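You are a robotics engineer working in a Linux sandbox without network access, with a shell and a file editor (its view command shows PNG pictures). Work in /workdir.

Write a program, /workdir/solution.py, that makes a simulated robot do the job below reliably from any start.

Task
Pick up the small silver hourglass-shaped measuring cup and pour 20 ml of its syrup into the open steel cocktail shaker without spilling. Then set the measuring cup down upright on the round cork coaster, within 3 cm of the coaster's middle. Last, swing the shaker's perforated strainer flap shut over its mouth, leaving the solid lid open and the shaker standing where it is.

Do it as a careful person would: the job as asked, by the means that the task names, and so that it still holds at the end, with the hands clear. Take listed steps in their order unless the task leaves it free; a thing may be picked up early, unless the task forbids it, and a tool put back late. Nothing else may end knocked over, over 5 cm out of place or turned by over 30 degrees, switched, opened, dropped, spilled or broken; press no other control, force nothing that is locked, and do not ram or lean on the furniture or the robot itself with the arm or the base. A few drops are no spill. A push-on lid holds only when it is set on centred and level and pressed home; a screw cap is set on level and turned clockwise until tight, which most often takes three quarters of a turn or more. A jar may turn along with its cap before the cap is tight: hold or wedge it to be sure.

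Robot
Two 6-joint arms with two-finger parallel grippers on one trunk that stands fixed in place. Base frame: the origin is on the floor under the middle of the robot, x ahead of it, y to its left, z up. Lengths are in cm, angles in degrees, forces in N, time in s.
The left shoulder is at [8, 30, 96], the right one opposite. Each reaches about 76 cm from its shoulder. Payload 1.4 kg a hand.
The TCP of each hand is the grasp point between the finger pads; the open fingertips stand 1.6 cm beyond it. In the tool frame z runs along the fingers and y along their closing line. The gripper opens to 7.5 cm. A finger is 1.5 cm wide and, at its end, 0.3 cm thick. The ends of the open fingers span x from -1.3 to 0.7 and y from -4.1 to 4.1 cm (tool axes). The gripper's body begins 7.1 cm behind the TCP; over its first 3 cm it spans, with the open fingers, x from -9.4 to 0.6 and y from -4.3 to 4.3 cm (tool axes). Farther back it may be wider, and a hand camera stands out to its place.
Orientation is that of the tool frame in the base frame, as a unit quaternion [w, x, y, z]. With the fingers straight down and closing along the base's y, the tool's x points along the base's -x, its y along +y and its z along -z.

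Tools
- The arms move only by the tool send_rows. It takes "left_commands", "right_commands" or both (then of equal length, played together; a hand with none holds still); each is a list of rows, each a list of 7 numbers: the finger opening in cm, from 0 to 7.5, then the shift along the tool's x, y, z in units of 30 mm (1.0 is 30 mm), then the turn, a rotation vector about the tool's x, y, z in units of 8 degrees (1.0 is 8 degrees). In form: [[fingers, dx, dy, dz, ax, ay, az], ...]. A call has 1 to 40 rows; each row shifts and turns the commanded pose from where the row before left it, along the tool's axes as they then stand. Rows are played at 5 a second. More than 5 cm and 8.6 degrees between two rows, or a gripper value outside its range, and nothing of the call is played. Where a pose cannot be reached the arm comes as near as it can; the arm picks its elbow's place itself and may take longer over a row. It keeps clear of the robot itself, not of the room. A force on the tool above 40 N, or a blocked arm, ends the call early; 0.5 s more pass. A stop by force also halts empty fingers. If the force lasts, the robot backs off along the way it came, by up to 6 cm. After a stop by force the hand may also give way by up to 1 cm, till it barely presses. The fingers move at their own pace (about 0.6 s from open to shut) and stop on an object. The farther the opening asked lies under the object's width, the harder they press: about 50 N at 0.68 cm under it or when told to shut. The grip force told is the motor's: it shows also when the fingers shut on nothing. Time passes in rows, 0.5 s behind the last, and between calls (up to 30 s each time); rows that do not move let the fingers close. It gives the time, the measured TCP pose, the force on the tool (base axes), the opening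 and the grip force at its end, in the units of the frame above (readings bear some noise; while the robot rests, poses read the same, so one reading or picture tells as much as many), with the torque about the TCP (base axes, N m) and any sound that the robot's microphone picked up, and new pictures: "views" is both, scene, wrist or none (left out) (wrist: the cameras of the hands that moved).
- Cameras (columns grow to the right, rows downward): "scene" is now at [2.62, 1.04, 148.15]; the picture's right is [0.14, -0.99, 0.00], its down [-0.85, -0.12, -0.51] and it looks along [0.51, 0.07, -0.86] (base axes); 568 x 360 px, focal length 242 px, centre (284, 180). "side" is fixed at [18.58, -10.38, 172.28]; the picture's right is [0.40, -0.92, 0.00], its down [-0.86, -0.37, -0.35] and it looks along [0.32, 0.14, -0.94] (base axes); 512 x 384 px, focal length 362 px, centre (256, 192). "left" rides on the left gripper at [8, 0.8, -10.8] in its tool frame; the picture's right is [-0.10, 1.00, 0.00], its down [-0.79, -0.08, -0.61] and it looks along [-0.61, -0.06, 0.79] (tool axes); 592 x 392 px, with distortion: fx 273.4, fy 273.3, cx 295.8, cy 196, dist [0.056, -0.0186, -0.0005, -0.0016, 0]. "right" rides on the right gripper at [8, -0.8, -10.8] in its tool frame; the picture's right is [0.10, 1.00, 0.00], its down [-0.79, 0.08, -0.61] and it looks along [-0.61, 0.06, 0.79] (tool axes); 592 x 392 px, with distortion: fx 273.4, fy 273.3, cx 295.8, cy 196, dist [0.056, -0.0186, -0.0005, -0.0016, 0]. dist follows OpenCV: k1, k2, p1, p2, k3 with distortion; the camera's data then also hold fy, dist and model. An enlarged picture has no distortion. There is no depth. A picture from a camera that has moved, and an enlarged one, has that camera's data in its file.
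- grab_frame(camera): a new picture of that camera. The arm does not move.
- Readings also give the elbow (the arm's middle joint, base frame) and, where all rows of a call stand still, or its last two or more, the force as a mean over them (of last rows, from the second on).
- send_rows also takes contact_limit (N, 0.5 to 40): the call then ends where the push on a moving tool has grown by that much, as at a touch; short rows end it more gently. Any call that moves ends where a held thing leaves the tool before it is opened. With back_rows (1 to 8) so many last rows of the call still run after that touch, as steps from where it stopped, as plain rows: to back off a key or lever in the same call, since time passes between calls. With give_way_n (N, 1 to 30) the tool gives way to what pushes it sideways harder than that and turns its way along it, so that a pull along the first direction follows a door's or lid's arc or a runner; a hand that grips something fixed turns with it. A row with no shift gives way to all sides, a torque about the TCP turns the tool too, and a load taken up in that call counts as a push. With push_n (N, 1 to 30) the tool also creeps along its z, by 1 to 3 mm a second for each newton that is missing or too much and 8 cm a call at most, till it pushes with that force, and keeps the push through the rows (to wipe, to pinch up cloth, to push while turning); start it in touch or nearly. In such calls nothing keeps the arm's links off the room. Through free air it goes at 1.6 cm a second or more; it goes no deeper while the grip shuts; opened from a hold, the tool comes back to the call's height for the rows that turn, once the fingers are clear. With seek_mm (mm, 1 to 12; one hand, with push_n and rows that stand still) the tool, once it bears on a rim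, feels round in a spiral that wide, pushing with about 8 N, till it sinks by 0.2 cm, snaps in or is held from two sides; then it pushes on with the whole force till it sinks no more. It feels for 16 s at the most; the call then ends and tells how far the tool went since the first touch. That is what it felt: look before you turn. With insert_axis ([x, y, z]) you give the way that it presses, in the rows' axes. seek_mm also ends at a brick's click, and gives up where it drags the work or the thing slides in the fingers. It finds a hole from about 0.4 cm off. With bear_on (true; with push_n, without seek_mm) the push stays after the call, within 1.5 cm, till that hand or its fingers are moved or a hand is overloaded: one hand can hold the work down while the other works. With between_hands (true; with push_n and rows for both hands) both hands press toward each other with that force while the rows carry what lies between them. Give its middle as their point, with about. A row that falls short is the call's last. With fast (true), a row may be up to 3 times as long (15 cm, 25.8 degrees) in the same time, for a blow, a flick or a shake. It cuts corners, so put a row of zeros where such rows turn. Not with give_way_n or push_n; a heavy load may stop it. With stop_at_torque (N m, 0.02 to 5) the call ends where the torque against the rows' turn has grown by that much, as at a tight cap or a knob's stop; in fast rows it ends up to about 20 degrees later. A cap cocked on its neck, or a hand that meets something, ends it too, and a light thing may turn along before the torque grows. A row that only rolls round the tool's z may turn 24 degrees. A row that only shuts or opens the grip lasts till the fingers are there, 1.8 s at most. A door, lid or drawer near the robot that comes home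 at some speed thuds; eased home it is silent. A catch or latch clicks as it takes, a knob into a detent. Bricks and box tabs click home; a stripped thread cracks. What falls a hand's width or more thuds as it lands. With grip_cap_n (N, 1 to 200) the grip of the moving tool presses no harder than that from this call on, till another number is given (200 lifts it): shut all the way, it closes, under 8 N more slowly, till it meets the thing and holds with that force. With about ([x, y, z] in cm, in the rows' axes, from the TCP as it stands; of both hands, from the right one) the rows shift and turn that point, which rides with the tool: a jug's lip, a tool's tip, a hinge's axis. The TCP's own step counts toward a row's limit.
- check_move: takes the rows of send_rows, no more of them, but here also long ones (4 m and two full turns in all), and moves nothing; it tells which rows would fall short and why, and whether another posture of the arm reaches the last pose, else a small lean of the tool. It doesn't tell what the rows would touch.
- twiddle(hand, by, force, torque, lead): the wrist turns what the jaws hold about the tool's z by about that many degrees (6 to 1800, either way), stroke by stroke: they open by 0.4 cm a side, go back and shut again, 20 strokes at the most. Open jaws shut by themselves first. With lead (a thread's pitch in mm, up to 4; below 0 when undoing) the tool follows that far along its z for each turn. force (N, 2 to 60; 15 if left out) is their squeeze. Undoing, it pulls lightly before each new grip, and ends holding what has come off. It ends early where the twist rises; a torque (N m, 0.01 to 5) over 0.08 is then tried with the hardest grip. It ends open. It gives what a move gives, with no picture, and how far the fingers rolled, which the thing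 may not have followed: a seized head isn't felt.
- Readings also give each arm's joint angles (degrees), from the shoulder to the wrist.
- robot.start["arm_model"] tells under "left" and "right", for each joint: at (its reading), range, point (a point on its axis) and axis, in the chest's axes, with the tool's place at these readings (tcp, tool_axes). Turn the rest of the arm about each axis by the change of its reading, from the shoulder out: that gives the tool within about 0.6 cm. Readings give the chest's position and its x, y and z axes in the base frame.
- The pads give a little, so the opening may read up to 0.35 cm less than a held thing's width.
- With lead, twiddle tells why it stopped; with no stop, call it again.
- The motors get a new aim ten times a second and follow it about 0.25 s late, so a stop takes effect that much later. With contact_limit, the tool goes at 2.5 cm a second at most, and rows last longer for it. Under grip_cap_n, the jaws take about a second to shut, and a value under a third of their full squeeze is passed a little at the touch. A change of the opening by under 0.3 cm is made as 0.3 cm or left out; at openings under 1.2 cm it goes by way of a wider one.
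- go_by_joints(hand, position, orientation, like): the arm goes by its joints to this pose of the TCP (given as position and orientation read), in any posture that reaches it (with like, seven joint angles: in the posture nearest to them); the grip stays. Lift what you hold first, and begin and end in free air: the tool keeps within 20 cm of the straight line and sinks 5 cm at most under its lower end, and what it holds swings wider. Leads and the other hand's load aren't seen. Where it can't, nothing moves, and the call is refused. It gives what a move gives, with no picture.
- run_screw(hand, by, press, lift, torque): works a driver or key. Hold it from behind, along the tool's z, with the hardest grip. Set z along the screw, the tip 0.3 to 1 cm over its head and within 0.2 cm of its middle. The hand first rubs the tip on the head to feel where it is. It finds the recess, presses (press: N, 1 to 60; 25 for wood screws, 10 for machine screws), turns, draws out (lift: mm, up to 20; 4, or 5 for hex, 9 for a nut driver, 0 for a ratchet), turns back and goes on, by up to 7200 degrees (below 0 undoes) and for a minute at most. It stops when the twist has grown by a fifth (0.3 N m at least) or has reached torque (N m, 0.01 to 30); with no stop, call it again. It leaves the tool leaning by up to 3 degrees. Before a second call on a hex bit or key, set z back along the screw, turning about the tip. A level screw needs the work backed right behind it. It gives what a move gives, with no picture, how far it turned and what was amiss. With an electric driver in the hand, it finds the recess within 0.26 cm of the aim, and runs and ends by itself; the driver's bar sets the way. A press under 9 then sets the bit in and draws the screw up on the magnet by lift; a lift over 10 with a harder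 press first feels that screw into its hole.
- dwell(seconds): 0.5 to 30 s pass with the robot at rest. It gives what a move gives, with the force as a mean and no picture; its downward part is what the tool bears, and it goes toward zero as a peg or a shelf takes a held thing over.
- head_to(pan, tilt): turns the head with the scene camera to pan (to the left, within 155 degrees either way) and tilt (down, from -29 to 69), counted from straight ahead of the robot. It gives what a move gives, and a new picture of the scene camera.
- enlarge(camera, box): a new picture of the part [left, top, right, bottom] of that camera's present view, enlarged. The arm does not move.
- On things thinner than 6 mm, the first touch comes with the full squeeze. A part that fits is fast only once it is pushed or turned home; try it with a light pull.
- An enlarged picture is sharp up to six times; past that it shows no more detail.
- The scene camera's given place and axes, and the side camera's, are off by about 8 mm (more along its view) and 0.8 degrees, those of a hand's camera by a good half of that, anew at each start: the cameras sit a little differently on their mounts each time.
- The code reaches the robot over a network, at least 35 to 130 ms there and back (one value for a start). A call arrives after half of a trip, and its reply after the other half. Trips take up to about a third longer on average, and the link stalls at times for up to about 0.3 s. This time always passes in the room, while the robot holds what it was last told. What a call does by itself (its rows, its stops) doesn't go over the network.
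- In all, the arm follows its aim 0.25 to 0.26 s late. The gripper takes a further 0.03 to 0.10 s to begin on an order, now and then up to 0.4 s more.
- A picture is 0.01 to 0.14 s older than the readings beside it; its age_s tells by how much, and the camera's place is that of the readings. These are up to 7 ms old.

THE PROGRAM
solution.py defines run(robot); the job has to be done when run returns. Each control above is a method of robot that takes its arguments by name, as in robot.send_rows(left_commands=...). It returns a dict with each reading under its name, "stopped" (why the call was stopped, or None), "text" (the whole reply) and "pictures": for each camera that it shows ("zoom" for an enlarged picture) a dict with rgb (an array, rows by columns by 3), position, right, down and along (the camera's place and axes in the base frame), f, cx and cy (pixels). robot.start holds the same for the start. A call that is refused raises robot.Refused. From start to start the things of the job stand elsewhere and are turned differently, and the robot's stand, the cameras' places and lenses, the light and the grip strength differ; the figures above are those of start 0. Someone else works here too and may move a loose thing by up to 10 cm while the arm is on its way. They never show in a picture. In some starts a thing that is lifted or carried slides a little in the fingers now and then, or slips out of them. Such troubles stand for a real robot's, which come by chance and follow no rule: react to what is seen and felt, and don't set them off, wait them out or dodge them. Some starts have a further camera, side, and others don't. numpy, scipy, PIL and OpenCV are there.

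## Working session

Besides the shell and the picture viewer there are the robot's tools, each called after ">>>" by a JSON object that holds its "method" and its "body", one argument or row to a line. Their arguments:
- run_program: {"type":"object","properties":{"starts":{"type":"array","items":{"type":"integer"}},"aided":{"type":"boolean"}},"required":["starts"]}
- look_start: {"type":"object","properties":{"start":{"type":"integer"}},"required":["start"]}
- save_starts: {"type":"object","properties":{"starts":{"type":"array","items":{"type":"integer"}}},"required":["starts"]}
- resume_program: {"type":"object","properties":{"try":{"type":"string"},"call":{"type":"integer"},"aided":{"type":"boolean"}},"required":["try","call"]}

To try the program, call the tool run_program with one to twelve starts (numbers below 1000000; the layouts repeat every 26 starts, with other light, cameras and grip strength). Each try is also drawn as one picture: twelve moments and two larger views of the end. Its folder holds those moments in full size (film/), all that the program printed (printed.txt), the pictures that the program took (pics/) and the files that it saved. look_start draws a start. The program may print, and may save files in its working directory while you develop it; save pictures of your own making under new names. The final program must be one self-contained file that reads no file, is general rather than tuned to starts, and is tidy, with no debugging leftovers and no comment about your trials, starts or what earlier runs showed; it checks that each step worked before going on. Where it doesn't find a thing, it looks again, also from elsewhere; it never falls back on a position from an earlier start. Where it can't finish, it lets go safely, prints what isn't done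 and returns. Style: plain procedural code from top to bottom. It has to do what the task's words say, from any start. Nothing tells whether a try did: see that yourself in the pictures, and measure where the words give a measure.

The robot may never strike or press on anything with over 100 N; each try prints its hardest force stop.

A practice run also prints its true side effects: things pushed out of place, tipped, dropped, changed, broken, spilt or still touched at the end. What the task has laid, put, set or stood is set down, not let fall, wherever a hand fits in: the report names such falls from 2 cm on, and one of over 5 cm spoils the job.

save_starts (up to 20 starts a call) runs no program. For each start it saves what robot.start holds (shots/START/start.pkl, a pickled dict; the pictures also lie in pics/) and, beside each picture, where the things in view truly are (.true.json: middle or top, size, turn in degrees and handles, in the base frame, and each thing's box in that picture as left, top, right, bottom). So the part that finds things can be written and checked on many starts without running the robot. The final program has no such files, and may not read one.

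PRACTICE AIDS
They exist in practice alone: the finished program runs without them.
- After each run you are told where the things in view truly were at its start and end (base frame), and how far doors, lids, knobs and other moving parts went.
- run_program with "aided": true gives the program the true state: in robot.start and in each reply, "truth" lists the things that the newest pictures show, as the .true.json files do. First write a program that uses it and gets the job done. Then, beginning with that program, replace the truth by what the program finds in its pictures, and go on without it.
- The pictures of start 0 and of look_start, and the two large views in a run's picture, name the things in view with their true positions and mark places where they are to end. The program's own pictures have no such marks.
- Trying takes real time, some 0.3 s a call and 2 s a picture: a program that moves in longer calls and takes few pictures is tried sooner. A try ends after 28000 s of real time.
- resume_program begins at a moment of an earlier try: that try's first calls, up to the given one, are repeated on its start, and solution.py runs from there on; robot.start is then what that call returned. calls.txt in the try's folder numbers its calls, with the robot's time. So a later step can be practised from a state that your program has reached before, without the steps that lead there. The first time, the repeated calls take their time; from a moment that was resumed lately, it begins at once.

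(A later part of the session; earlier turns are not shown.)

```bash
cd /workdir; cat parts/50_survey.py parts/60_plan.py
```

```text
# ---------------------------------------------------------------- looking


def standing(scene):
    return [name for name in THINGS if name in scene]


def ball(centre, radius):
    return centre + radius * unit(grid([-1.0, 0, 1], [-1.0, 0, 1], [-1.0, 1]))


def round_about(name, place, more=0.0):
    middle, radius = THINGS[name][1:3]
    return ball(place + middle * UP, radius + more)


def enlarged(robot, camera, view, points):
    """An enlarged picture of the part of a camera's view that holds the points."""
    size, u = size_of(view), project(view, points)
    low, high = np.clip(u.min(0), 0, size), np.clip(u.max(0), 0, size)
    half = size / 2 * np.clip(((high - low) / size).max(), 1 / 6, 1)
    middle = np.clip((low + high) / 2, half, size - half)
    box = [int(round(v)) for v in (*(middle - half), *(middle + half))]
    return dict(robot.enlarge(camera=camera, box=box)["pictures"]["zoom"])


def turn_head(robot, direction):
    tilt = np.clip(angle_between(direction, UP) - 90, -25, 68)
    return dict(robot.head_to(pan=float(azimuth_of(direction)), tilt=float(tilt))["pictures"]["scene"])


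def head_picture(robot, scene, points):
    """An enlarged picture of the head's camera, with its offset from the hands' readings allowed for."""
    pic = enlarged(robot, "scene", scene["view"], points - scene["offset"])
    return moved_camera(pic, (scene["offset"], np.eye(3)))


def hand_picture(robot, arm, points):
    """An enlarged picture of a hand's camera, with its seat allowed for."""
    seated = compose(arm["pose"], arm["seat"])
    pic = enlarged(robot, arm["hand"], moved_camera(arm["view"], seated), points)
    return moved_camera(pic, compose(seated, inverse(arm["read"])))


def masked(pic, pose, parts):
    """A picture of a hand's camera, with the pixels marked that these parts of the hand and its load cover."""
    mask = np.zeros(pic["rgb"].shape[:2], np.uint8)
    for points in parts:
        pixels = np.clip(project(pic, placed(pose, points)), -9e3, 9e3)
        cv2.fillConvexPoly(mask, cv2.convexHull(np.int32(pixels)), 1)
    return dict(pic, mask=cv2.dilate(mask, np.ones((7, 7), np.uint8)))


def in_the_way(arm):
    """The parts of a hand and its load that show in its camera; the gripper's body comes first."""
    load = [] if arm["cup"] is None else [cup_points(arm["cup"], heights) for heights in (CUP_Z[:2], CUP_Z[2:])]
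    return [body_points()[:42], *np.split(finger_points(arm["width"]), 2), *load]


def cork_patches(pic):
    """Where a coaster would lie, for each patch of cork colour; the largest first."""
    rgb = cv2.GaussianBlur(pic["rgb"].astype(np.float32), (0, 0), 1.2) + 20
    yellow = (np.minimum(rgb[..., 0], rgb[..., 1]) - rgb[..., 2]) / rgb.sum(2)
    _, _, stats, middles = cv2.connectedComponentsWithStats(np.uint8(yellow - np.median(yellow) > 0.052))
    rays = [ray_of(pic, middles[k]) for k in np.argsort(-stats[1:, 4])[:3] + 1 if stats[k, 4] > 60]
    return [pic["position"] + ray * (TOP_HEIGHT + COASTER_HEIGHT - pic["position"][2]) / ray[2] for ray in rays if ray[2] < -0.3]


def fit_top(pic, coaster):
    """The pose of the worktop on which the coaster lies, and the quality of the fit."""
    level, guesses = coaster - COASTER_HEIGHT * UP, []
    places = grid(span(TOP_HALF[0] - 2, 1.5), span(TOP_HALF[1] - 2, 1.5), [0.0])
    for yaw in azimuth_of(coaster) + span(100, 4):
        R = turn(yaw * UP)
        P, T = outline_at(pic, top_outline, (level, R))
        scores = edge_scores(pic, P[::2], T[::2], places @ R.T, 3.5)
        guesses.append((scores.max(), (level + R @ places[scores.argmax()], R)))
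    guesses.sort(key=lambda guess: -guess[0])
    return best_fit(locate(pic, top_outline, pose, 3, 2, [0.01, 0.01, 3]) for _, pose in guesses[:4])


def find_top(robot):
    """Look round for the coaster and the worktop under it, and begin the scene with that."""
    pan, tilt = robot.start["head pan, tilt"]
    for by_pan, by_tilt in (0, 0), (30, 0), (-30, 0), (0, -20), (60, -10), (-60, -10):
        view = turn_head(robot, tool_axes(pan + by_pan, tilt + by_tilt)[:, 2])
        for place in cork_patches(view):
            top, quality = fit_top(view, place)
            if quality > 0.5:
                view = turn_head(robot, top[0] * [0.8, 0.8, 1] - view["position"])
                top, _ = locate(enlarged(robot, "scene", view, over_top(top)), top_outline, top, 2, 3, [0.01, 0.01, 3])
                offset = (TOP_HEIGHT - top[0][2]) * UP
                return {"view": view, "offset": offset, "top": shifted(top, offset), "opening": FLAP_OPEN, "mishaps": []}
    raise Trouble("the worktop with the coaster is nowhere to be seen")


def over_top(top):
    return placed(top, grid([-TOP_HALF[0], TOP_HALF[0]], [-TOP_HALF[1], TOP_HALF[1]], [0, 24]))


def likely_places(pic, scene, name):
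    """Where on the worktop a thing may stand, the likeliest first. A known one has not gone far."""
    outline, top = tin_outline if name == "shaker" else outline_of(scene, name), scene["top"]
    shifts = grid(span(4.6, 0.45), span(4.6, 0.45), [0.0]) @ top[1].T
    tiles = placed(top, grid(np.arange(-22.5, 23, 9), np.arange(-18, 19, 9), [THINGS[name][0]]))
    scores = np.hstack([edge_scores(pic, *outline_at(pic, outline, (tile, np.eye(3))), shifts, 1.5) for tile in tiles])
    places = (tiles[:, None] + shifts).reshape(-1, 3)
    if name in scene:
        scores[np.linalg.norm(places - scene[name][0], axis=1) > 15] = -np.inf
    return places[best_few(scores, places, 3, 2 if name in scene else 4)]


def fit_thing(pic, scene, name, place):
    """The pose of an upright thing near a place on the worktop, and the quality of the fit."""
    outline = outline_of(scene, name)
    if name == "shaker":
        shifts, guesses = grid(span(1.8, 0.2), span(1.8, 0.2), [0.0]), []
        for R in (turn(azimuth * UP) for azimuth in range(0, 360, 12)):
            scores = edge_scores(pic, *outline_at(pic, outline, (place, R)), shifts, 2.0)
            guesses.append((scores.max(), (place + shifts[scores.argmax()], R)))
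        guesses.sort(key=lambda guess: -guess[0])
        pose, quality = best_fit(refine(pic, outline, pose, [0.01, 0.01, 8]) for _, pose in guesses[:3])
    else:
        pose, quality = locate(pic, outline, (place, np.eye(3)), 1.5, 2.5, [0.01] * 3)
    height = place[2]
    if name == "cup" and "coaster" in scene and np.linalg.norm(place - scene["coaster"][0]) < COASTER_RADIUS:
        height += COASTER_HEIGHT
    ray = outline_at(pic, outline, pose)[0].mean(0) - pic["position"]
    return shifted(pose, ray * (height - pose[0][2]) / ray[2]), quality


def survey(take, scene, names):
    """Search the worktop for things, in pictures got by take(points). Those that don't show keep their last place.

    Gives for each thing that shows how far it is from there.
    """
    wide, found = take(over_top(scene["top"])), {}
    for name in names:
        for place in likely_places(wide, scene, name):
            pose, quality = fit_thing(take(round_about(name, place)), scene, name, place)
            LOG("survey", name, pose[0], quality)
            if quality > THINGS[name][3]:
                found[name] = np.linalg.norm(pose[0] - scene[name][0]) if name in scene else 0.0
                scene[name] = pose
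                break
    return found


def look_over(robot, scene, names):
    return survey(partial(head_picture, robot, scene), scene, names)


def calibrate(robot, arm, scene):
    """Find the errors of an arm's joint readings, from how the scene lies in its camera.

    They are taken to be such that, at the start pose, they turn the tool without shifting it.
    """
    hand, tool = arm["hand"], arm["pose"]
    pic = masked(hand_picture(robot, arm, over_top(scene["top"])), tool, in_the_way(arm))
    P, T = joined([outline_at(pic, outline_of(scene, name), scene[name]) for name in ("top", *standing(scene))])
    picks = np.unique(project(pic, P) // 6 @ [1, 1e5], return_index=True)[1]
    picks = picks[(P[picks] - pic["position"]) @ pic["along"] > 5]
    P, T = P[picks], T[picks]
    errors = np.linalg.inv(joint_motions(hand, read_pose(robot.start, hand)))[:, 3:]
    motions = joint_motions(hand, tool) @ errors
    errors, motions = errors @ np.linalg.inv(motions[3:]), motions[:3] @ np.linalg.inv(motions[3:])
    twists = grid(*[span(13, 1.5)] * 3)
    R = Rotation.from_rotvec(-twists, degrees=True).as_matrix()
    p = tool[0] - np.einsum("hij,hj->hi", R, tool[0] + twists @ motions.T)
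    scores = agreement(pic, P, T, p[:, None] + P @ R.transpose(0, 2, 1), 3.5)
    pose, quality = best_fit(refine(pic, lambda eye: (P, T), (p[k], R[k]), [3] * 3, (12, 9, 6, 4, 3, 2, 2))
                             for k in best_few(scores, twists, 3.5, 8))
    twist = turn_between(pose[1], np.eye(3))
    LOG("calibrate", hand, joint_motions(hand, read_pose(robot.start, hand))[3:] @ errors @ twist, placed(inverse(pose), tool[0]) - tool[0] - motions @ twist, quality, pic, lambda eye: (P, T), pose)
    if quality > 0.3:
        aim = reading_for(arm, arm["aim"])
        arm["joint_errors"] = arm["joint_errors"] + errors @ twist
        arm["aim"], arm["pose"] = true_pose(arm, aim), true_pose(arm, arm["read"])


def shift_scene(scene, by):
    scene.update({key: shifted(scene[key], by) for key in ("top", *standing(scene))}, offset=scene["offset"] + by)


def sight(robot, arm, scene, name, reach):
    """Fit a thing in the hand's camera and bring the scene into line with it. False if it doesn't show there."""
    pic = masked(hand_picture(robot, arm, round_about(name, scene[name][0], reach - 1.5)), arm["pose"], in_the_way(arm))
    LOG("prior", scene[name], reach, scene["opening"], arm["pose"])
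    leans = grid(*[span(reach, 4)] * 2) @ [pic["right"], pic["along"]]
    slack = [4, 4, 3 if name == "shaker" else 0.01]
    pose, quality = locate(pic, outline_of(scene, name), scene[name], reach, reach, slack, leans, 6 + len(leans))
    by = pose[0] - scene[name][0]
    LOG("sight", name, by, quality, pic, outline_of(scene, name), pose)
    if quality < THINGS[name][4] + 0.1 * np.linalg.norm(by) / reach or np.linalg.norm(by) > 1.3 * reach:
        return False
    shift_scene(scene, by)
    scene[name] = pose
    return True


def should_show(arm, scene, name):
    view = masked(moved_camera(arm["view"], compose(arm["pose"], arm["seat"])), arm["pose"], in_the_way(arm))
    return in_view(view, outline_at(view, outline_of(scene, name), scene[name])[0]).mean() > 0.3


def fit_held_cup(pic, tool, way, last):
    """The cup's pose in the fingers, and the quality of the fit. It lies midway between them, but may have slid and swung."""
    def outline(eye):
        P, T = cup_outline(eye)
        free = (np.abs(P[:, 1]) < way[2] / 2) | (P[:, 2] < CUP_Z[1])
        return P[free], T[free]

    def rating(fit):
        pose, quality = fit
        moved = np.linalg.norm(placed(pose, pivot) - placed(last, pivot)) + angle_between(pose[1][:, 2], last[1][:, 2]) / 10
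        return quality * len(outline_at(pic, outline, pose)[0]) ** 0.5 * (1 - 0.15 * np.tanh(moved))

    wanted, last = compose(tool, inverse(wanted_grip(way))), compose(tool, last)
    pivot, across = 2 * UP, tool[1][:, 1]
    upward = unit(np.cross(placed(wanted, CUP_Z[1] * UP) - pic["position"], across))
    shifts = grid(span(0.45, 0.06), span(0.4, 0.2), span(0.15, 0.075)) @ [upward, np.cross(across, upward), across]
    guesses = [last]
    for swing in np.arange(-6, 27, 1.5):
        R = turn(swing * across) @ wanted[1]
        pose = placed(wanted, pivot) - R @ pivot, R
        guesses.append(shifted(pose, shifts[edge_scores(pic, *outline_at(pic, outline, pose), shifts, 1.5).argmax()]))
    fit = max((refine(pic, outline, pose, [1.5] * 3, (3, 2, 2, 2)) for pose in guesses), key=rating)
    if fit[1] < (0.58 if way == RIM else 0.42):
        fit = best_fit([fit, locate(pic, outline, last, 3.0, 2.0, [5] * 3, span(18, 6)[:, None] * across)])
    return fit


def check_grip(robot, arm):
    """Make sure that the cup is between the fingers, and find how it sits there."""
    if arm["width"] < LOST_WIDTH:
        raise Trouble("the cup has slipped out")
    middle = placed(arm["pose"], placed(arm["cup"], 4.4 * UP))
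    pic = masked(hand_picture(robot, arm, ball(middle, 6.0)), arm["pose"], in_the_way(arm)[:1])
    LOG("prior", compose(arm["pose"], arm["cup"]), arm["pose"], arm["width"])
    fit, quality = fit_held_cup(pic, arm["pose"], arm["way"], arm["cup"])
    LOG("grip", compose(inverse(arm["pose"]), fit), quality, pic, cup_outline, fit)
    stirred, arm["held_width"] = abs(arm["width"] - arm["held_width"]) > 0.08, arm["width"]
    if quality > 0.42:
        arm["cup"] = compose(inverse(arm["pose"]), fit)
    elif stirred:
        raise Trouble("the cup has shifted in the fingers and doesn't show")


# ---------------------------------------------------------------- planning


def wanted_grip(way):
    """The tool's pose in the cup's frame."""
    return np.array(way[0]), tool_axes(0, way[1])


def grip_of(cup):
    """The tool's pose in the cup's frame, from the cup's pose in the tool frame."""
    grip = inverse(cup)
    return compose((np.zeros(3), turn(-azimuth_of(grip[1][:, 2]) * UP)), grip)


def beside(foot, grip, yaw, back=0.0, up=0.0):
    """The tool's pose at a standing cup, drawn back and raised."""
    return compose(foot, compose((np.zeros(3), turn(yaw * UP)), shifted(grip, [-back, 0, up])))


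def stand_ratings(hand, scene, place, grip):
    """The merit of taking or leaving the cup at a place, for each of the YAWS."""
    poses = [beside((place, np.eye(3)), grip, yaw, *offset) for yaw in YAWS for offset in ((0, 0), *STAND_OFF, (0, 7))]
    rating = merit(hand, poses, scene, hand_points(7.5), (1.2, 5.0), ("cup", "top")).reshape(len(YAWS), -1).min(1)
    return 0.9 * rating + 0.1 * np.convolve(np.maximum(rating, -1), np.ones(5) / 5, "same")


def plan_stand(hand, scene, place, grip):
    """The merit and the yaw of the best way to take or leave the cup at a place."""
    rating = stand_ratings(hand, scene, place, grip)
    return rating.max(), YAWS[rating.argmax()]


def top_spots(scene):
    """Rows and columns of places on the worktop, and which of them are free for the cup and in the head's view."""
    rows, columns = span(TOP_HALF[0] - 5, 3.5), span(TOP_HALF[1] - 5, 3.5)
    spots = placed(scene["top"], grid(rows, columns, [0.0])).reshape(len(rows), len(columns), 3)
    off_coaster = np.linalg.norm(spots - scene["coaster"][0], axis=-1) > COASTER_RADIUS + 4
    to_head = unit(scene["view"]["position"] - spots)
    sightlines = np.array([spots + height * UP + distance * to_head for height, distance in grid([2, 8], np.arange(0, 30, 2))])
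    shown = outside_things(sightlines, scene, ("top", "cup")).min(0) > 1.8
    return spots, off_coaster & shown & (outside_things(spots + 3 * UP, scene, ("top", "cup")) > 5)


def nearest(spots, place):
    return np.unravel_index(np.linalg.norm(spots - place, axis=-1).argmin(), spots.shape[:-1])


def carry_costs(hand, scene, place):
    """The cost of carrying the cup by its rim to or from a place, for each of the top's spots, the LIFTS and the YAWS."""
    spots, grip = top_spots(scene)[0], wanted_grip(RIM)
    turned = [beside(ORIGIN, grip, yaw, 0, lift) for lift in LIFTS for yaw in YAWS]
    poses = [shifted(pose, spot) for spot in spots.reshape(-1, 3) for pose in turned]
    rating = merit(hand, poses, scene, hand_points(RIM[2], inverse(grip)), (1.5, 6.0), ("cup", "top"))
    toll = cost_of(rating).reshape(*spots.shape[:2], len(LIFTS), len(YAWS)) + 0.4 * np.arange(len(LIFTS))[:, None] ** 0.5
    total = np.full(toll.shape, np.inf)
    total[nearest(spots, place)][0] = 3 * cost_of(stand_ratings(hand, scene, place, grip))
    for _ in range(30):
        total = np.minimum(total, toll + grey_erosion(total, structure=-CARRY_EFFORT.reshape(3, 3, 3, 3), mode="nearest"))
    return total


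def plan_carry(hand, scene, start, goal):
    """The cost and the stops, as (place, lift, yaw), of the best way to carry the cup by its rim, low over the top."""
    spots, total = top_spots(scene)[0], carry_costs(hand, scene, goal)
    costs = total[nearest(spots, start)][0] + 3 * cost_of(stand_ratings(hand, scene, start, wanted_grip(RIM)))
    states = [(*nearest(spots, start), 0, costs.argmin())]
    while True:
        nearby = np.clip(states[-1] + CARRY_STEPS, 0, np.array(total.shape) - 1)
        onward = total[tuple(nearby.T)] + CARRY_EFFORT
        if onward.min() >= total[states[-1]]:
            break
        states.append(tuple(nearby[onward.argmin()]))
    stops = [(spots[state[:2]], LIFTS[state[2]], YAWS[state[3]]) for state in states]
    return costs.min(), [(start, *stops[0][1:]), *stops[1:-1], (goal, *stops[-1][1:])]


def edge_spots(hand, scene, grip, place):
    """Costs and spots, the best first, for a hand to take or leave the cup by its waist, on its way from or to a place."""
    spots, free = top_spots(scene)
    carrying, options = {other: carry_costs(other, scene, place)[:, :, 0] for other in SIDE}, []
    for index in map(tuple, np.argwhere(free)):
        rating = plan_stand(hand, scene, spots[index], grip)[0]
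        if rating > -0.1:
            onward = [carrying[other][index] + 3 * cost_of(stand_ratings(other, scene, spots[index], wanted_grip(RIM))) for other in SIDE]
            options.append((6 * cost_of(rating) + np.min(onward), spots[index]))
    return sorted(options, key=lambda option: option[0])


def best_spot(options):
    if not options:
        raise Trouble("there is no room for the cup near the worktop's edge")
    LOG("edge", *options[0])
    return options[0][1]


def pouring(shaker, grip, yaw, side, tilt, height):
    """The tool's pose with the cup tipped toward one side of the hand, its lip at a height over the shaker's mouth."""
    way = yaw + side
    R = turn(tilt * heading(way + 90)) @ turn(yaw * UP)
    lip = height * UP - 0.7 * heading(way) - np.interp(tilt, POUR_TILTS[:2], [2.0, 0.0]) * heading(yaw)
    foot = lip - R @ (CUP_R[-1] * heading(side) + CUP_HEIGHT * UP)
    return compose((shaker[0], leaning_to(shaker[1][:, 2])), compose((foot, R), grip))


def plan_pour(hand, scene, grip):
    """The merit of the best way to pour, low and to the side, as (yaw, side, heights at POUR_TILTS)."""
    facing = azimuth_of(scene["shaker"][0] - shoulder_of(hand))
    options = grid(facing + span(60, 10), [-120, -105, -90, -75, -60, -45, 45, 60, 75, 90, 105, 120])
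    heights = np.arange(4.0, 16.1, 1.0)
    poses = [pouring(scene["shaker"], grip, *option, tilt, 0) for tilt in POUR_TILTS for option in options]
    poses = [shifted(pose, height * UP) for height in heights for pose in poses]
    rating = merit(hand, poses, scene, hand_points(WAIST[2], inverse(grip)), (1.0, 3.0), ("cup",))
    rating = rating.reshape(len(heights), len(POUR_TILTS), len(options))
    rating[:, 1:] = np.minimum(rating[:, 1:], np.pad(rating, ((0, 1), (0, 0), (0, 0)), "edge")[1:, :-1])
    cost = cost_of(rating) + 0.012 * heights[:, None, None] * np.sign(POUR_TILTS - 1)[:, None]
    for t in range(len(POUR_TILTS) - 2, -1, -1):
        cost[:, t] += minimum_filter(cost[:, t + 1], (3, 1), mode="nearest")
    h, k = np.unravel_index((cost[:, 0] + 0.006 * np.abs(np.abs(options[:, 1]) - 90)).argmin(), cost[:, 0].shape)
    steps = [h]
    for t in range(1, len(POUR_TILTS)):
        steps.append(min(np.clip(steps[-1] + np.array([0, -1, 1]), 0, len(heights) - 1), key=lambda h: cost[h, t, k]))
    return min(rating[h, t, k] for t, h in enumerate(steps)), (*options[k], heights[steps])


def plan_view(arm, scene, target, pitches, near):
    """A pose close to another, or pitched down from it, from which the hand's camera sees the target points well."""
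    view = masked(moved_camera(arm["view"], arm["seat"]), ORIGIN, in_the_way(arm))
    rays = ray_of(view, grid([0.22, 0.5, 0.78], [0.17, 0.3, 0.45]) * size_of(view))
    spots = np.vstack([view["position"] + distance * rays for distance in (17, 21, 26, 32)])
    across = heading(azimuth_of(near[1][:, 2]) + 90)
    axes = [turn(yaw * UP) @ turn(pitch * across) @ near[1] for yaw in span(60, 15) for pitch in pitches]
    poses = [(target.mean(0) - R @ spot, R) for R in axes for spot in spots]
    seen = np.array([placed(inverse(pose), target) for pose in poses])
    shown = in_view(view, seen, 25).mean(1)
    away = [np.linalg.norm(p - near[0]) + np.linalg.norm(turn_between(R, near[1])) / 4 for p, R in poses]
    rating = merit(arm["hand"], poses, scene, hand_points(arm["width"], arm["cup"]), (2.0, 6.0))
    k = (np.minimum(rating, 0.5 + 0.3 * rating) + 2 * np.minimum(rating, 0) + 1.5 * shown - 0.012 * np.array(away)).argmax()
    if rating[k] < 0:
        raise Trouble("the hand finds no place to look from")
    return poses[k]


def plan_clearing(hand, scene, pose):
    """A pose in free air, from which the shut fingers come straight to a pose near the shaker."""
    back = -pose[1][:, 2]
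    ways = unit(grid([0, 0.5, 1], [0, 1], [-1, 0, 1])[3:] @ np.array([UP, back, unit(np.cross(UP, back))]))
    poses = [shifted(pose, way * distance) for way in ways for distance in (1.5, 3, 4.5, 6)]
    cost = cost_of(merit(hand, poses, scene, hand_points(0), (0.3, 3.5)))
    return poses[4 * cost.reshape(-1, 4).sum(1).argmin() + 3]


def plan_route(arm, scene, goal):
    """The merit and the waypoints of a clear way from where the hand is to a goal."""
    start, hand = arm["pose"], arm["hand"]

    def aside(pose, height, back):
        return shifted(pose, max(height - pose[0][2], 0) * UP - back * heading(azimuth_of(pose[0] - shoulder_of(hand))))

    routes = [[goal]]
    for height, first, second in grid([0, 88, 94, 100, 106], [0, 7, 14], [0, 7, 14]):
        routes.append([aside(start, height, first), aside(goal, height, second), goal])
    halfway = start[1] @ turn(turn_between(start[1], goal[1]) / 2)
    for hub in grid([34, 42], SIDE[hand] * np.array([2, 14, 26]), [96, 103, 110]):
        routes.append([aside(start, start[0][2] + 4, 0), (hub, halfway), aside(goal, goal[0][2] + 4, 0), goal])
    paths = [sum((between(a, b, 2.0, 9.0) for a, b in zip([start] + route, route)), []) for route in routes]
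    rating = merit(hand, [start] + sum(paths, []), scene, hand_points(arm["width"], arm["cup"]), (1.2, 5.5))
    parts = np.split(rating[1:] - min(rating[0], rating[-1], 0), np.cumsum([len(path) for path in paths])[:-1])
    k = np.argmax([3 * part.min() - 0.1 * (1 - part).sum() - 0.02 * len(part) for part in parts])
    return parts[k].min(), routes[k]


def pushing(shaker, R, spots, opening):
    """For shut fingers with axes R: the TCP places at which they touch the strainer from outside, at spots on it."""
    hinge, up, normal, axis = flap_frame(0, opening)
    origin, F = compose(shaker, (hinge, np.stack([up, axis, normal], 1)))
    tip = np.array([0.2, 0, 1.5])
    fingers = (finger_points(0, 0.4)[np.abs(finger_points(0, 0.4)[:, 2]) < 3.4] - tip) @ R.transpose(0, 2, 1) @ F
    u, s, w = np.moveaxis(fingers[:, None] + spots[:, None], -1, 0)
    on_tab = (np.abs(u - 8.2) < 1.3) & (np.abs(s) < 0.9)
    lift = np.where(on_tab, 0.25 - w, np.where(np.hypot(u - HINGE_RADIUS, s) < 3.2, -w, -9)).max(-1)
    return (origin + (spots + lift[..., None] * UP) @ F.T - (R @ tip)[:, None]).reshape(-1, 3), F[:, 2]


def push_costs(hand, scene, R, opening):
    """For each of the axes at each of the PUSH_SPOTS: the places and costs of touching the strainer, and of standing off it."""
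    axes, now = np.repeat(R, len(PUSH_SPOTS), 0), dict(scene, opening=opening)
    touching, normal = pushing(scene["shaker"], R, PUSH_SPOTS * [1, 1, 0], opening)
    hooking = axes[:, :, 2] @ normal
    slant = np.minimum((0.9 - hooking) / 0.7, (opening / 40 - 0.1 - hooking) / 0.5)
    places = touching, touching + 1.7 * unit(normal - np.maximum(hooking, 0)[:, None] * axes[:, :, 2])
    usable, costs = slant > -0.1, []
    for p in places:
        poses, rating = list(zip(p[usable], axes[usable])), np.full(len(p), -3.0)
        if poses:
            rating[usable] = np.minimum(merit(hand, poses, now, body_points(), (0.3, 2.8)),
                                        merit(hand, poses, now, finger_points(0), (0.3, 2.8), ("strainer", "tin")))
        usable = rating > -0.3
        costs.append(cost_of(np.minimum(rating, slant)) + np.tile(PUSH_SPOTS[:, 2], len(R)))
    return places, costs


def plan_push(hand, scene):
    """The cost and the poses of the best stroke toward shutting the strainer; the first and last stand off it.

    The hand may turn a little from stop to stop. The stroke ends early where starting afresh is easier than going on.
    """
    facing = azimuth_of(scene["shaker"][0] - shoulder_of(hand))
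    ranges = facing + span(60, 10), [7, 11, 16, 22, 29, 37, 46, 56, 67], span(75, 25)
    R = np.array([tool_axes(*angles) for angles in grid(*ranges)])
    shape = (*map(len, ranges), len(PUSH_SPOTS))
    stops = [push_costs(hand, scene, R, angle) for angle in np.linspace(scene["opening"], 0, int(scene["opening"] / 11) + 2)]
    touch, off = np.moveaxis(np.reshape([costs for _, costs in stops], (len(stops), 2, *shape)), 1, 0)
    changes = grid([-1, 0, 1], [-1, 0, 1], [-1, 0, 1], [0])
    effort = 0.05 * np.abs(changes).sum(1)
    going_on, ending = [np.full(shape, np.inf)], [touch[-1] + off[-1]]
    for k in range(len(stops) - 2, -1, -1):
        rest = np.minimum(going_on[0], ending[0])
        going_on.insert(0, touch[k] + grey_erosion(rest, structure=-effort.reshape(3, 3, 3, 1), mode="nearest"))
        ending.insert(0, touch[k] + off[k] + 1.0 + (off[k] + going_on[0]).min())
    total = off[0] + going_on[0]
    states = [np.unravel_index(total.argmin(), shape)]
    for k in range(1, len(stops)):
        nearby = np.clip(states[-1] + changes, 0, np.array(shape) - 1)
        states.append(tuple(nearby[(np.minimum(going_on[k], ending[k])[tuple(nearby.T)] + effort).argmin()]))
        if ending[k][states[-1]] < going_on[k][states[-1]]:
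            break
    picks = [np.ravel_multi_index(state, shape) for state in states]
    visits = [(0, 1)] + [(k, 0) for k in range(len(picks))] + [(len(picks) - 1, 1)]
    poses = [(stops[k][0][standing_off][picks[k]], R[picks[k] // len(PUSH_SPOTS)]) for k, standing_off in visits]
    global DBG; DBG=(np.array([-np.log(1e-9+stops[k][1][o][picks[k]]-PUSH_SPOTS[states[k][3],2])/5 for k,o in visits]),[''.join('%x'%x for x in s) for s in states])
    return total.min(), poses, scene["opening"] * (1 - (len(picks) - 1) / (len(stops) - 1))
```

```bash
cd /workdir; cat parts/70_job.py
```

```text
# ---------------------------------------------------------------- the steps of the job


def travel(robot, arm, scene, goal):
    rating, route = plan_route(arm, scene, goal)
    LOG("route", rating, len(route), goal)
    if rating < -0.1:
        raise Trouble(f"the {arm['hand']} hand has no clear way")
    arm["lead"], arm["way_back"] = ORIGIN, []
    move(robot, arm, route, step=3.0 if arm["cup"] is None else 2.0)


def park(robot, arm, scene):
    goal = parked(arm["hand"])
    if np.linalg.norm(arm["pose"][0] - goal[0]) > 3:
        travel(robot, arm, scene, goal)
        if np.linalg.norm(arm["pose"][0] - goal[0]) > 1.8:
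            arm["aim"] = arm["pose"]


def find_things(robot, arms, scene):
    """Find the things with the head's camera and, where that fails, from the parked hands. The glass may be lacking."""
    missing = {"shaker", "coaster", "cup"} - set(look_over(robot, scene, THINGS)) | {"glass"} - set(scene)
    for take in [partial(head_picture, robot, scene)] + [partial(hand_picture, robot, arm) for arm in arms.values()]:
        if missing:
            afresh = {key: value for key, value in scene.items() if key not in missing}
            missing -= set(survey(take, afresh, [name for name in THINGS if name in missing]))
            scene.update(afresh)
    if missing - {"glass"}:
        raise Trouble(f"can't find the {' or the '.join(missing)}")


def undisturbed(robot, scene, names):
    """Check that nobody has moved the things. Gives the names of those that the head's camera sees."""
    found = look_over(robot, dict(scene), names)
    for name, distance in found.items():
        if distance > 2.0:
            raise Trouble(f"the {name} has been moved")
    return found


def confirm(robot, arm, scene, name):
    """On arriving before a thing: see that all stands as planned, and take its exact place from the hand."""
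    undisturbed(robot, scene, standing(scene))
    if not any(sight(robot, arm, scene, name, reach) for reach in (4.0, 7.0)):
        raise Trouble(f"the hand's camera doesn't find the {name}")


def watch_shaker(robot, arm, scene):
    """Close to the shaker: see that it is still there, with whichever camera has it in view."""
    seen_from_above = undisturbed(robot, scene, ["shaker"])
    if not (sight(robot, arm, scene, "shaker", 2.0) or seen_from_above) and should_show(arm, scene, "shaker"):
        raise Trouble("the shaker has gone from before the hand")


def pick_up(robot, arm, scene, way, yaw):
    def at_cup(*offset):
        return beside(scene["cup"], wanted_grip(way), yaw, *offset)

    set_fingers(robot, arm, 7.5)
    travel(robot, arm, scene, at_cup(*STAND_OFF[-1]))
    confirm(robot, arm, scene, "cup")
    for k in 1, 0:
        arm["way_back"] = [at_cup(*offset) for offset in STAND_OFF[k:]]
        go_to(robot, arm, at_cup(*STAND_OFF[k]), within=0.35, angle=1.5)
        if not sight(robot, arm, scene, "cup", 1.5):
            raise Trouble("the cup has gone from before the fingers")
    go_to(robot, arm, at_cup(), 0.8, within=0.2, angle=1.2)
    set_fingers(robot, arm, 0.0, 8, grip_cap_n=GRIP_FORCE)
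    if abs(arm["width"] - way[2]) > 0.5:
        set_fingers(robot, arm, 7.5)
        raise Trouble("the fingers haven't closed on the cup as they should")
    lifted, cup = at_cup(0, LIFTS[0]), scene.pop("cup")
    arm.update(cup=compose(inverse(arm["pose"]), cup), way=way, held_width=arm["width"], lean=cup[1][:, 2] @ turn(yaw * UP),
               most_lean=7, way_back=[])
    go_to(robot, arm, lifted, 0.8, within=0.4, angle=1.5)
    check_grip(robot, arm)


def upright(arm, place, yaw):
    """The pose of a cup that stands at a place, in the terms of this hand's readings."""
    return place, leaning_to(turn(yaw * UP) @ arm["lean"])


def standing_grip(arm):
    """The grip on the cup. If it has swung in the fingers, it may lean a little to keep the hand's camera up."""
    grip = grip_of(arm["cup"])
    short = np.clip(arm["way"][1] - 3 - (angle_between(grip[1][:, 2], UP) - 90), 0, arm["most_lean"])
    return compose((np.zeros(3), turn(short * LEFT)), grip)


def holding_over(arm, place, yaw, lift):
    return beside(upright(arm, place, yaw), standing_grip(arm), yaw, 0, lift)


def set_down(robot, arm, scene, place, yaw):
    """Lower the cup, which is held over a place, till it stands; let go and draw back."""
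    go_to(robot, arm, holding_over(arm, place, yaw, LIFTS[0] - 0.4), within=0.4)
    press_down(robot, arm, holding_over(arm, place, yaw, 0)[0][2])
    scene["cup"], grip = upright(arm, compose(arm["pose"], arm["cup"])[0], yaw), standing_grip(arm)
    arm.update(cup=None, way_back=[beside(scene["cup"], grip, yaw, *offset) for offset in STAND_OFF])
    set_fingers(robot, arm, 7.5)
    back_out(robot, arm)
    park(robot, arm, scene)


def back_out(robot, arm):
    way_back, arm["way_back"] = arm["way_back"], []
    if way_back:
        move(robot, arm, way_back, 1.2, 4.0)


def stand_at(robot, arm, scene, place):
    """Bring the cup to a place by any clear way, and leave it there."""
    rating, yaw = plan_stand(arm["hand"], scene, place, standing_grip(arm))
    if rating < -0.1:
        raise Trouble("the place for the cup is out of reach")
    travel(robot, arm, scene, holding_over(arm, place, yaw, 7))
    check_grip(robot, arm)
    undisturbed(robot, scene, standing(scene))
    set_down(robot, arm, scene, place, yaw)


def shift_cup(robot, arms, scene, goal):
    """Move the standing cup to another place. Held by its rim, it goes low over the top, so that it can't fall far."""
    plans = {hand: plan_carry(hand, scene, scene["cup"][0], goal) for hand in SIDE}
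    hand = min(plans, key=lambda hand: plans[hand][0])
    (cost, stops), arm, offset = plans[hand], arms[hand], scene["offset"]
    LOG("carry", hand, cost, len(stops), max(stop[1] for stop in stops), stops[0][2], stops[-1][2])
    if cost > 40:
        raise Trouble("there is no clear way for the cup")
    pick_up(robot, arm, scene, RIM, stops[0][2])
    for k, (place, lift, yaw) in enumerate(stops[1:], 2):
        place = place + scene["offset"] - offset
        go_to(robot, arm, holding_over(arm, place, yaw, lift), 1.0, within=0.6, angle=2.0)
        check_grip(robot, arm)
        if grip_of(arm["cup"])[0][2] > RIM[0][2] + 1.5 and k < len(stops):
            raise Trouble("the cup slides in the fingers")
        if k % 3 == (len(stops) - 2) % 3:
            undisturbed(robot, scene, standing(scene))
    set_down(robot, arm, scene, place, yaw)
    find_things(robot, arms, scene)


def cup_content(robot, scene, most):
    """The syrup in the standing cup, in ml and no more than given, as the head's camera sees it; None if it doesn't show."""
    volumes, cup = [], scene["cup"]
    for _ in range(3):
        pic = head_picture(robot, scene, round_about("cup", cup[0]))
        cup, quality = locate(pic, cup_outline, cup, 0.5, 0.5, [0.5, 0.5, 0.01])
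        level, strength = syrup_level(pic, cup, np.interp(most, VOLUMES, LEVELS))
        LOG("level", level, strength, quality, pic, cup_outline, cup)
        if quality > 0.4 and strength > 0.2:
            volumes.append(np.interp(level, LEVELS, VOLUMES))
    return np.median(volumes) if volumes else None


def tipped(arm, scene, plan, tilt):
    yaw, side, heights = plan
    return pouring(scene["shaker"], grip_of(arm["cup"]), yaw, side, tilt, np.interp(tilt, POUR_TILTS, heights))


def pour(robot, arm, scene, tilt):
    """Tip the cup over the shaker's mouth up to a tilt, as the hand's camera measures it against the shaker."""
    plan = plan_pour(arm["hand"], scene, grip_of(arm["cup"]))[1]
    target = placed(scene["shaker"], shaker_outline(np.array([0, 0, 50.0]))[0][::6])
    travel(robot, arm, scene, plan_view(arm, scene, target, [0], tipped(arm, scene, plan, 0)))
    check_grip(robot, arm)
    confirm(robot, arm, scene, "shaker")
    rating, plan = plan_pour(arm["hand"], scene, grip_of(arm["cup"]))
    LOG("pour", rating, np.hstack(plan))
    if rating < -0.15:
        raise Trouble("the shaker is out of reach")
    travel(robot, arm, scene, tipped(arm, scene, plan, 0))
    check_grip(robot, arm)
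    if grip_of(arm["cup"])[0][0] < WAIST[0][0] - 0.7:
        raise Trouble("the cup slides toward the fingertips")
    now = 0
    for stop, angle in (POUR_TILTS[1], 4.0), (40, 1.5), (tilt - 8, 1.5), (tilt - 1.5, 1.2):
        arm["way_back"] = [tipped(arm, scene, plan, t) for t in np.linspace(now, 0, 6)]
        move(robot, arm, [tipped(arm, scene, plan, t) for t in np.linspace(now, stop, 5)[1:]], 0.8, angle)
        now = stop
        check_grip(robot, arm)
        watch_shaker(robot, arm, scene)
        go_to(robot, arm, tipped(arm, scene, plan, now), within=0.5, angle=1.5)
        LOG("tilt", now, angle_between(compose(arm["pose"], arm["cup"])[1][:, 2], scene["shaker"][1][:, 2]))
    go_to(robot, arm, tipped(arm, scene, plan, tilt), within=0.6, angle=0.7)
    play(robot, arm, [arm["aim"]] * 20)
    check_grip(robot, arm)
    LOG("tilt", tilt, angle_between(compose(arm["pose"], arm["cup"])[1][:, 2], scene["shaker"][1][:, 2]))
    move(robot, arm, [tipped(arm, scene, plan, t) for t in np.linspace(tilt, 0, 8)[1:]], 1.2, 4.0)
    arm["way_back"] = []


def read_opening(robot, scene):
    """Measure the strainer's angle with the head's camera."""
    pic = head_picture(robot, scene, ball(scene["shaker"][0] + 2 * UP, 10))
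    shaker, _ = locate(pic, outline_of(scene, "shaker"), scene["shaker"], 1.0, 1.0, [1, 1, 2])
    angle, score = strainer_angle(pic, shaker)
    LOG("opening", angle, score, pic, lambda eye: shaker_outline(eye, angle), shaker)
    scene["opening"] = angle


def push_strainer(robot, arms, scene):
    """One stroke of the shut fingers that swings the strainer toward the mouth."""
    plans = {hand: plan_push(hand, scene) for hand in SIDE}
    hand = min(plans, key=lambda hand: plans[hand][0])
    arm = arms[hand]
    set_fingers(robot, arm, 0.0, 6)
    target = placed(scene["shaker"], shaker_outline(np.array([0, 0, 50.0]), scene["opening"])[0][::6])
    travel(robot, arm, scene, plan_view(arm, scene, target, [0, 10, 20], plans[hand][1][0]))
    confirm(robot, arm, scene, "shaker")
    cost, poses, end = plan_push(hand, scene)
    LOG("push", hand, cost, end, *DBG)
    if cost > 25:
        raise Trouble("the strainer is out of reach")
    poses = [plan_clearing(hand, scene, poses[0]), *poses, plan_clearing(hand, dict(scene, opening=end), poses[-1])]
    stroke = [compose(inverse(scene["shaker"]), pose) for pose in poses]
    travel(robot, arm, scene, poses[0])
    trim(robot, arm, poses[0], 0.4)
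    watch_shaker(robot, arm, scene)
    poses = [compose(scene["shaker"], pose) for pose in stroke]
    for k, opening in enumerate([scene["opening"], *np.linspace(scene["opening"], end, len(poses) - 4)], 1):
        arm["way_back"] = poses[:k][::-1]
        go_to(robot, arm, poses[k], 0.8, within=0.35, angle=2.0)
        scene["opening"] = opening
    if end == 0:
        press_down(robot, arm, poses[-3][0][2])
    arm["way_back"] = []
    move(robot, arm, poses[-2:], step=0.8)
    park(robot, arm, scene)


def stand_at_edge(robot, arm, scene):
    """Leave the cup, which is held by its waist, near the worktop's edge; it leans no more than it must for that."""
    for most_lean in 7, 11, 15:
        arm["most_lean"] = most_lean
        options = edge_spots(arm["hand"], scene, standing_grip(arm), scene["coaster"][0])
        if options and options[0][0] < 6:
            break
    stand_at(robot, arm, scene, best_spot(options))


def stand_nearby(robot, arm, scene):
    """Leave the cup, which is held by its rim, at a near place from which it can be taken again."""
    def cost(place):
        way = between(arm["pose"], holding_over(arm, place, yaw, LIFTS[0]), 2.0, 9.0)
        way += [beside((place, np.eye(3)), wanted_grip(RIM), yaw, *offset) for offset in ((0, 0), *STAND_OFF)]
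        rating = merit(arm["hand"], way, scene, hand_points(7.5, arm["cup"]), (1.2, 5.0), ("cup", "top"))
        return cost_of(rating).sum() + 0.1 * len(way)

    spots, free = top_spots(scene)
    yaw = azimuth_of(arm["pose"][1][:, 2])
    place = min([*spots[free], scene["coaster"][0]], key=cost)
    go_to(robot, arm, holding_over(arm, compose(arm["pose"], arm["cup"])[0] * [1, 1, 0] + place * UP, yaw, LIFTS[0]), 0.8, within=0.6)
    set_down(robot, arm, scene, place, yaw)


def take_by_waist(robot, arms, scene):
    """Pick the cup up with a hand that can pour from it, after moving it near the worktop's edge if need be."""
    grip = wanted_grip(WAIST)
    hand = max(SIDE, key=lambda hand: min(plan_pour(hand, scene, grip)[0], 0.1) + 0.01 * SIDE[hand])
    if plan_stand(hand, scene, scene["cup"][0], grip)[0] < 0.2:
        shift_cup(robot, arms, scene, best_spot(edge_spots(hand, scene, grip, scene["cup"][0])))
    rating, yaw = plan_stand(hand, scene, scene["cup"][0], grip)
    LOG("waist", hand, rating, yaw)
    if rating < -0.1:
        raise Trouble("the cup's waist is out of reach")
    pick_up(robot, arms[hand], scene, WAIST, yaw)
    return arms[hand]


def pour_dose(robot, arms, scene, job):
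    """Pour till the cup has lost the dose. Each further pour tips it farther, by what is still missing."""
    for _ in range(4):
        content = cup_content(robot, scene, job["keep"] + 7 if "aim" in job else VOLUMES[-1])
        LOG("content", content, job)
        if content is None and "aim" not in job:
            shift_cup(robot, arms, scene, best_spot(edge_spots("left", scene, wanted_grip(WAIST), scene["cup"][0])))
            continue
        if content is None or content < job.setdefault("keep", content - DOSE) + 1.5:
            return
        aim = job["aim"] - 0.8 * (content - job["keep"]) if "aim" in job else job["keep"]
        arm = take_by_waist(robot, arms, scene)
        pour(robot, arm, scene, np.interp(aim, KEPT, KEPT_TILTS))
        job["aim"] = aim
        stand_at_edge(robot, arm, scene)
        find_things(robot, arms, scene)
    raise Trouble("the dose isn't reached")


def off_centre(scene):
    return np.linalg.norm((scene["cup"][0] - scene["coaster"][0])[:2])


def leave_cup(robot, arms, scene, job):
    for _ in range(3):
        if off_centre(scene) > 2.0:
            shift_cup(robot, arms, scene, scene["coaster"][0])
    if off_centre(scene) > 2.0:
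        raise Trouble("the cup stands off the coaster's middle")


def shut_strainer(robot, arms, scene, job):
    read_opening(robot, scene)
    for _ in range(3):
        if scene["opening"] > 3:
            push_strainer(robot, arms, scene)
            read_opening(robot, scene)
    if scene["opening"] > 3:
        raise Trouble("the strainer still stands open")


def recover(robot, arms, scene):
    """After a trouble: back out of any tight place, stand the cup on the worktop, clear the view and forget the hands' sightings."""
    for hand, arm in arms.items():
        scene["mishaps"].append((hand, arm["pose"]))
        if arm["cup"] is not None and arm["width"] < LOST_WIDTH:
            arm.update(cup=None, way_back=arm["way_back"] or [shifted(arm["pose"], 6 * UP)])
        back_out(robot, arm)
        if arm["cup"] is not None:
            look_over(robot, scene, standing(scene))
            (stand_at_edge if arm["way"] == WAIST else stand_nearby)(robot, arm, scene)
        park(robot, arm, scene)
    shift_scene(scene, np.r_[-scene["offset"][:2], TOP_HEIGHT - scene["top"][0][2]])


def get_bearings(robot, arms):
    """Clear the view, find the worktop and the things on it, and set the arms' readings right by them."""
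    for hand, arm in arms.items():
        move(robot, arm, [parked(hand)], step=3.0)
    scene = find_top(robot)
    look_over(robot, scene, THINGS)
    for arm in arms.values():
        calibrate(robot, arm, scene)
    return scene


def run(robot):
    arms = {hand: new_arm(robot, hand) for hand in SIDE}
    steps = [(pour_dose, "pouring 20 ml"), (leave_cup, "setting the cup on the coaster"), (shut_strainer, "shutting the strainer")]
    scene, job = None, {}
    for attempts_left in range(10, -1, -1):
        try:
            if scene is None:
                scene = get_bearings(robot, arms)
            else:
                recover(robot, arms, scene)
            if attempts_left < 2:
                break
            find_things(robot, arms, scene)
            while steps:
                steps[0][0](robot, arms, scene, job)
                steps.pop(0)
            print("Done.")
            return
        except (Trouble, robot.Refused) as trouble:
            print(f"Trouble: {trouble}")
            LOG("TROUBLE", trouble)
    print("Not done:", ", ".join(text for _, text in steps))
```

```bash
cd /workdir; cat build.sh dbg.py log.py sm.py ed.py; cat t54.py; cat t53.py; ls runs | tail -15; df -h . | tail -1
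```

```text
#!/bin/bash
# dev build: parts + (optional experiment files) + logging
cd /workdir; cat parts/*.py dbg.py "$@" log.py > solution.py; python3 -m py_compile solution.py && python3 -m pyflakes solution.py 2>/dev/null
def truth(r,name):
    for t in r.get('truth',[]):
        if t['name']==name: return t
def true_shaker(r):
    t=truth(r,'left cocktail shaker'); return np.array(t['centre'])*[1,1,0]-1.55*heading(t['yaw']+90)+87.8*UP,t['yaw']+40
def draw(pic,sets,scale=1,gamma=.7):
    im=cv2.resize((255*(pic['rgb'][:,:,::-1]/255.)**gamma).astype(np.uint8),None,fx=scale,fy=scale,interpolation=cv2.INTER_CUBIC)
    for P,c in sets:
        for u in (project(pic,P)+.5)*scale-.5:
            if abs(u).max()<1e4: cv2.circle(im,(int(u[0]*16),int(u[1]*16)),12,c,-1,cv2.LINE_AA,4)
    return im
def load(f):
    import json
    d={k:(np.array(v) if isinstance(v,list) else v) for k,v in json.load(open(f[:-4]+'.json')).items()}
    d['rgb']=cv2.imread(f)[:,:,::-1].copy(); return d
def show(pic,outline,pose,name,n=[0]):
    n[0]+=1; cv2.imwrite(f'fit{n[0]:02d}_{name}.png',draw(pic,[(outline_at(pic,outline,pose)[0],(0,255,0))]))

import time as _time
_LOG={'n':0,'t':0,'truth':{},'f':None}
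def LOG(kind,*a):
    if _LOG['f'] is None: _LOG['f']=open('log.txt','w'); np.set_printoptions(precision=2,suppress=True,linewidth=200)
    a=list(a)
    if kind=='prior': _LOG['prior']=a; return
    if kind=='rows':
        hand,n,r,arm=a; _LOG['t']=r['time']; _LOG['reply']=r
        extra=[l for l in r['text'].split('\n') if 'reach' in l or 'heard' in l]
        a=[hand[0],n,arm['pose'][0].round(1),'lag',(arm['pose'][0]-arm['aim'][0]).round(1),'lead',arm['lead'][0].round(1),'F',np.array(r[hand+'_contact_force']),'w',r[hand+'_gripper_width'],'q',np.array(r[hand+'_joint angles']).round(),r['stopped'] or '',*extra]
    elif len(a)>=3 and isinstance(a[-3],dict) and 'rgb' in a[-3]:
        pic,outline,pose=a[-3:]; _LOG['n']+=1; a=a[:-3]+['lean',np.degrees(pose[1][:2,2]),'#%d'%_LOG['n']]
        im=draw(pic,[(outline_at(pic,outline,pose)[0],(0,255,0))])
        if 'mask' in pic: im[pic['mask']>0,2]=np.minimum(im[pic['mask']>0,2].astype(int)+50,255)
        cv2.imwrite(f"fit{_LOG['n']:02d}_{kind}.jpg",im)
        import pickle,gzip; pickle.dump(({k:v for k,v in pic.items() if isinstance(k,str) and k!='gradient'},pose,_LOG.get('prior'),dict(_LOG['truth']),_LOG.get('reply',{}).get('time')),gzip.open(f"{kind}{_LOG['n']:02d}.pkl.gz",'wb',1))
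    f=lambda x: f'{x:.2f}' if isinstance(x,(float,np.floating)) else (f'{x[0]} z{x[1][:,2]}' if isinstance(x,tuple) and len(x)==2 and np.shape(x[1])==(3,3) else str(x))
    print(f"{_LOG['t']:.0f}",kind,*map(f,a),file=_LOG['f'],flush=True)
_run=run
def run(robot):
    enlarge=robot.enlarge
    def spy(**k):
        r=enlarge(**k)
        for t in r.get('truth',[]): _LOG['truth'][t['name']]=t
        j=truth(r,'jigger')
        if j and k['camera']!='scene': LOG('   true cup',j['centre'],j['tilt'])
        return r
    try: robot.enlarge=spy
    except Exception as e: print('no spy',e)
    t=_time.time(); _run(robot); print('real',round(_time.time()-t),'s')
import glob,re,sys
for d in sorted(glob.glob('runs/%s_*'%sys.argv[1])):
    L=open(d+'/log.txt').read().split('\n')
    g=lambda k:[l for l in L if l.split()[1:2]==[k]]
    c=[l.split()[2] for l in g('content')]
    try: p='%.1f'%(float(c[0])-float(c[-1]))
    except: p='?'
    gl=[l for l in g('survey') if 'glass' in l and float(l.split()[-1])>.5]
    print(d[5:],'poured',p,c,'carry',[''.join(l.split()[2][0]+l.split()[3]+'/'+l.split()[5]) for l in g('carry')],'push',[l.split()[2][0]+l.split()[3] for l in g('push')],'open',[l.split()[2] for l in g('opening')],'glass',len(gl),'reach',sum('out of reach' in l for l in L),'|',*[l for l in g('TROUBLE')])
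def sub(p,a,b,n=1):
    p='/workdir/parts/'+[f for f in __import__('os').listdir('/workdir/parts') if f.startswith(p)][0]
    s=open(p).read(); assert s.count(a)>=1,(p,a); open(p,'w').write(s.replace(a,b) if n==0 else s.replace(a,b,n))
def cut(p,a,b,new):
    p='/workdir/parts/'+[f for f in __import__('os').listdir('/workdir/parts') if f.startswith(p)][0]
    s=open(p).read(); i=s.index(a); j=s.index(b,i) if b else len(s); open(p,'w').write(s[:i]+new+s[j:])
from t37 import *
rows=[]
for d in sorted(sum((glob.glob('runs/%s_*'%a) for a in sys.argv[1:]),[])):
    L=open(d+'/log.txt').read().split('\n'); sights=[]; 
    for i,l in enumerate(L):
        w=l.split()
        if w[1:3]==['sight','shaker']:
            pic,pose,prior,tr,t=pickle.load(gzip.open(d+'/sight%02d.pkl.gz'%int(l.split('#')[1])))
            P=outline_at(pic,lambda e:shaker_outline(e,prior[2]),prior[0])[0]
            sights.append((pose[1][:,2],in_view(pic,P).mean()))
        if w[1:2]==['grip']: g=int(l.split('#')[1]); ntilt=0
        if w[1:2]==['tilt'] and L[i-1].split()[1]=='grip':
            pic,pose,prior,tr,t=pickle.load(gzip.open(d+'/grip%02d.pkl.gz'%g)); true=tr['jigger']['tilt']; z=pose[1][:,2]
            c=[x.split()[2] for x in L[i:] if x.split()[1:2]==['content']][0]
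            S=sights[-5:]
            e=[angle_between(z,s[0])-true for s in S]+[angle_between(z,UP)-true]
            rows.append(e+[np.mean(e[:3]),np.mean(e[1:3]),np.mean(e[:5]),np.average(e[:5],weights=[s[1]**2*k for s,k in zip(S,(.3,1,1,1,1))])])
            print(d[5:].ljust(12),'aim',w[2],'true',true,'left',c,'err',np.round(e,1),'share',np.array([s[1] for s in S]))
R=np.array(rows); print(R.mean(0),R.std(0))
import glob,re,sys,numpy as np
from layouts import lay
S={}
for d in sorted(sum((glob.glob('runs/%s_*'%a) for a in sys.argv[1:]),[])):
    s=int(d.split('start')[1])%26; L=lay(s); cup=L['J']
    for l in open(d+'/log.txt'):
        if ' survey ' in l:
            n=l.split()[2]; p=np.array(re.search(r'\[(.*?)\]',l)[1].split(),float); q=float(l.split()[-1])
            if n=='cup': S.setdefault((n,'?'),[]).append(q); continue
            t={'glass':L['G'],'shaker':L['S'],'coaster':L['C']}[n]
            S.setdefault((n,str(np.linalg.norm((p-t)[:2])<3.5)),[]).append(q)
for k in sorted(S): print(k,len(S[k]),np.histogram(S[k],np.arange(0,1.01,.05))[0])
025_start24
025_start5
025_start8
026_start10
026_start12
026_start14
026_start17
026_start18
026_start2
026_start20
026_start22
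026_start4
026_start5
026_start7
026_start8
/dev/vda        252G  4.7G   77G   6% /
```

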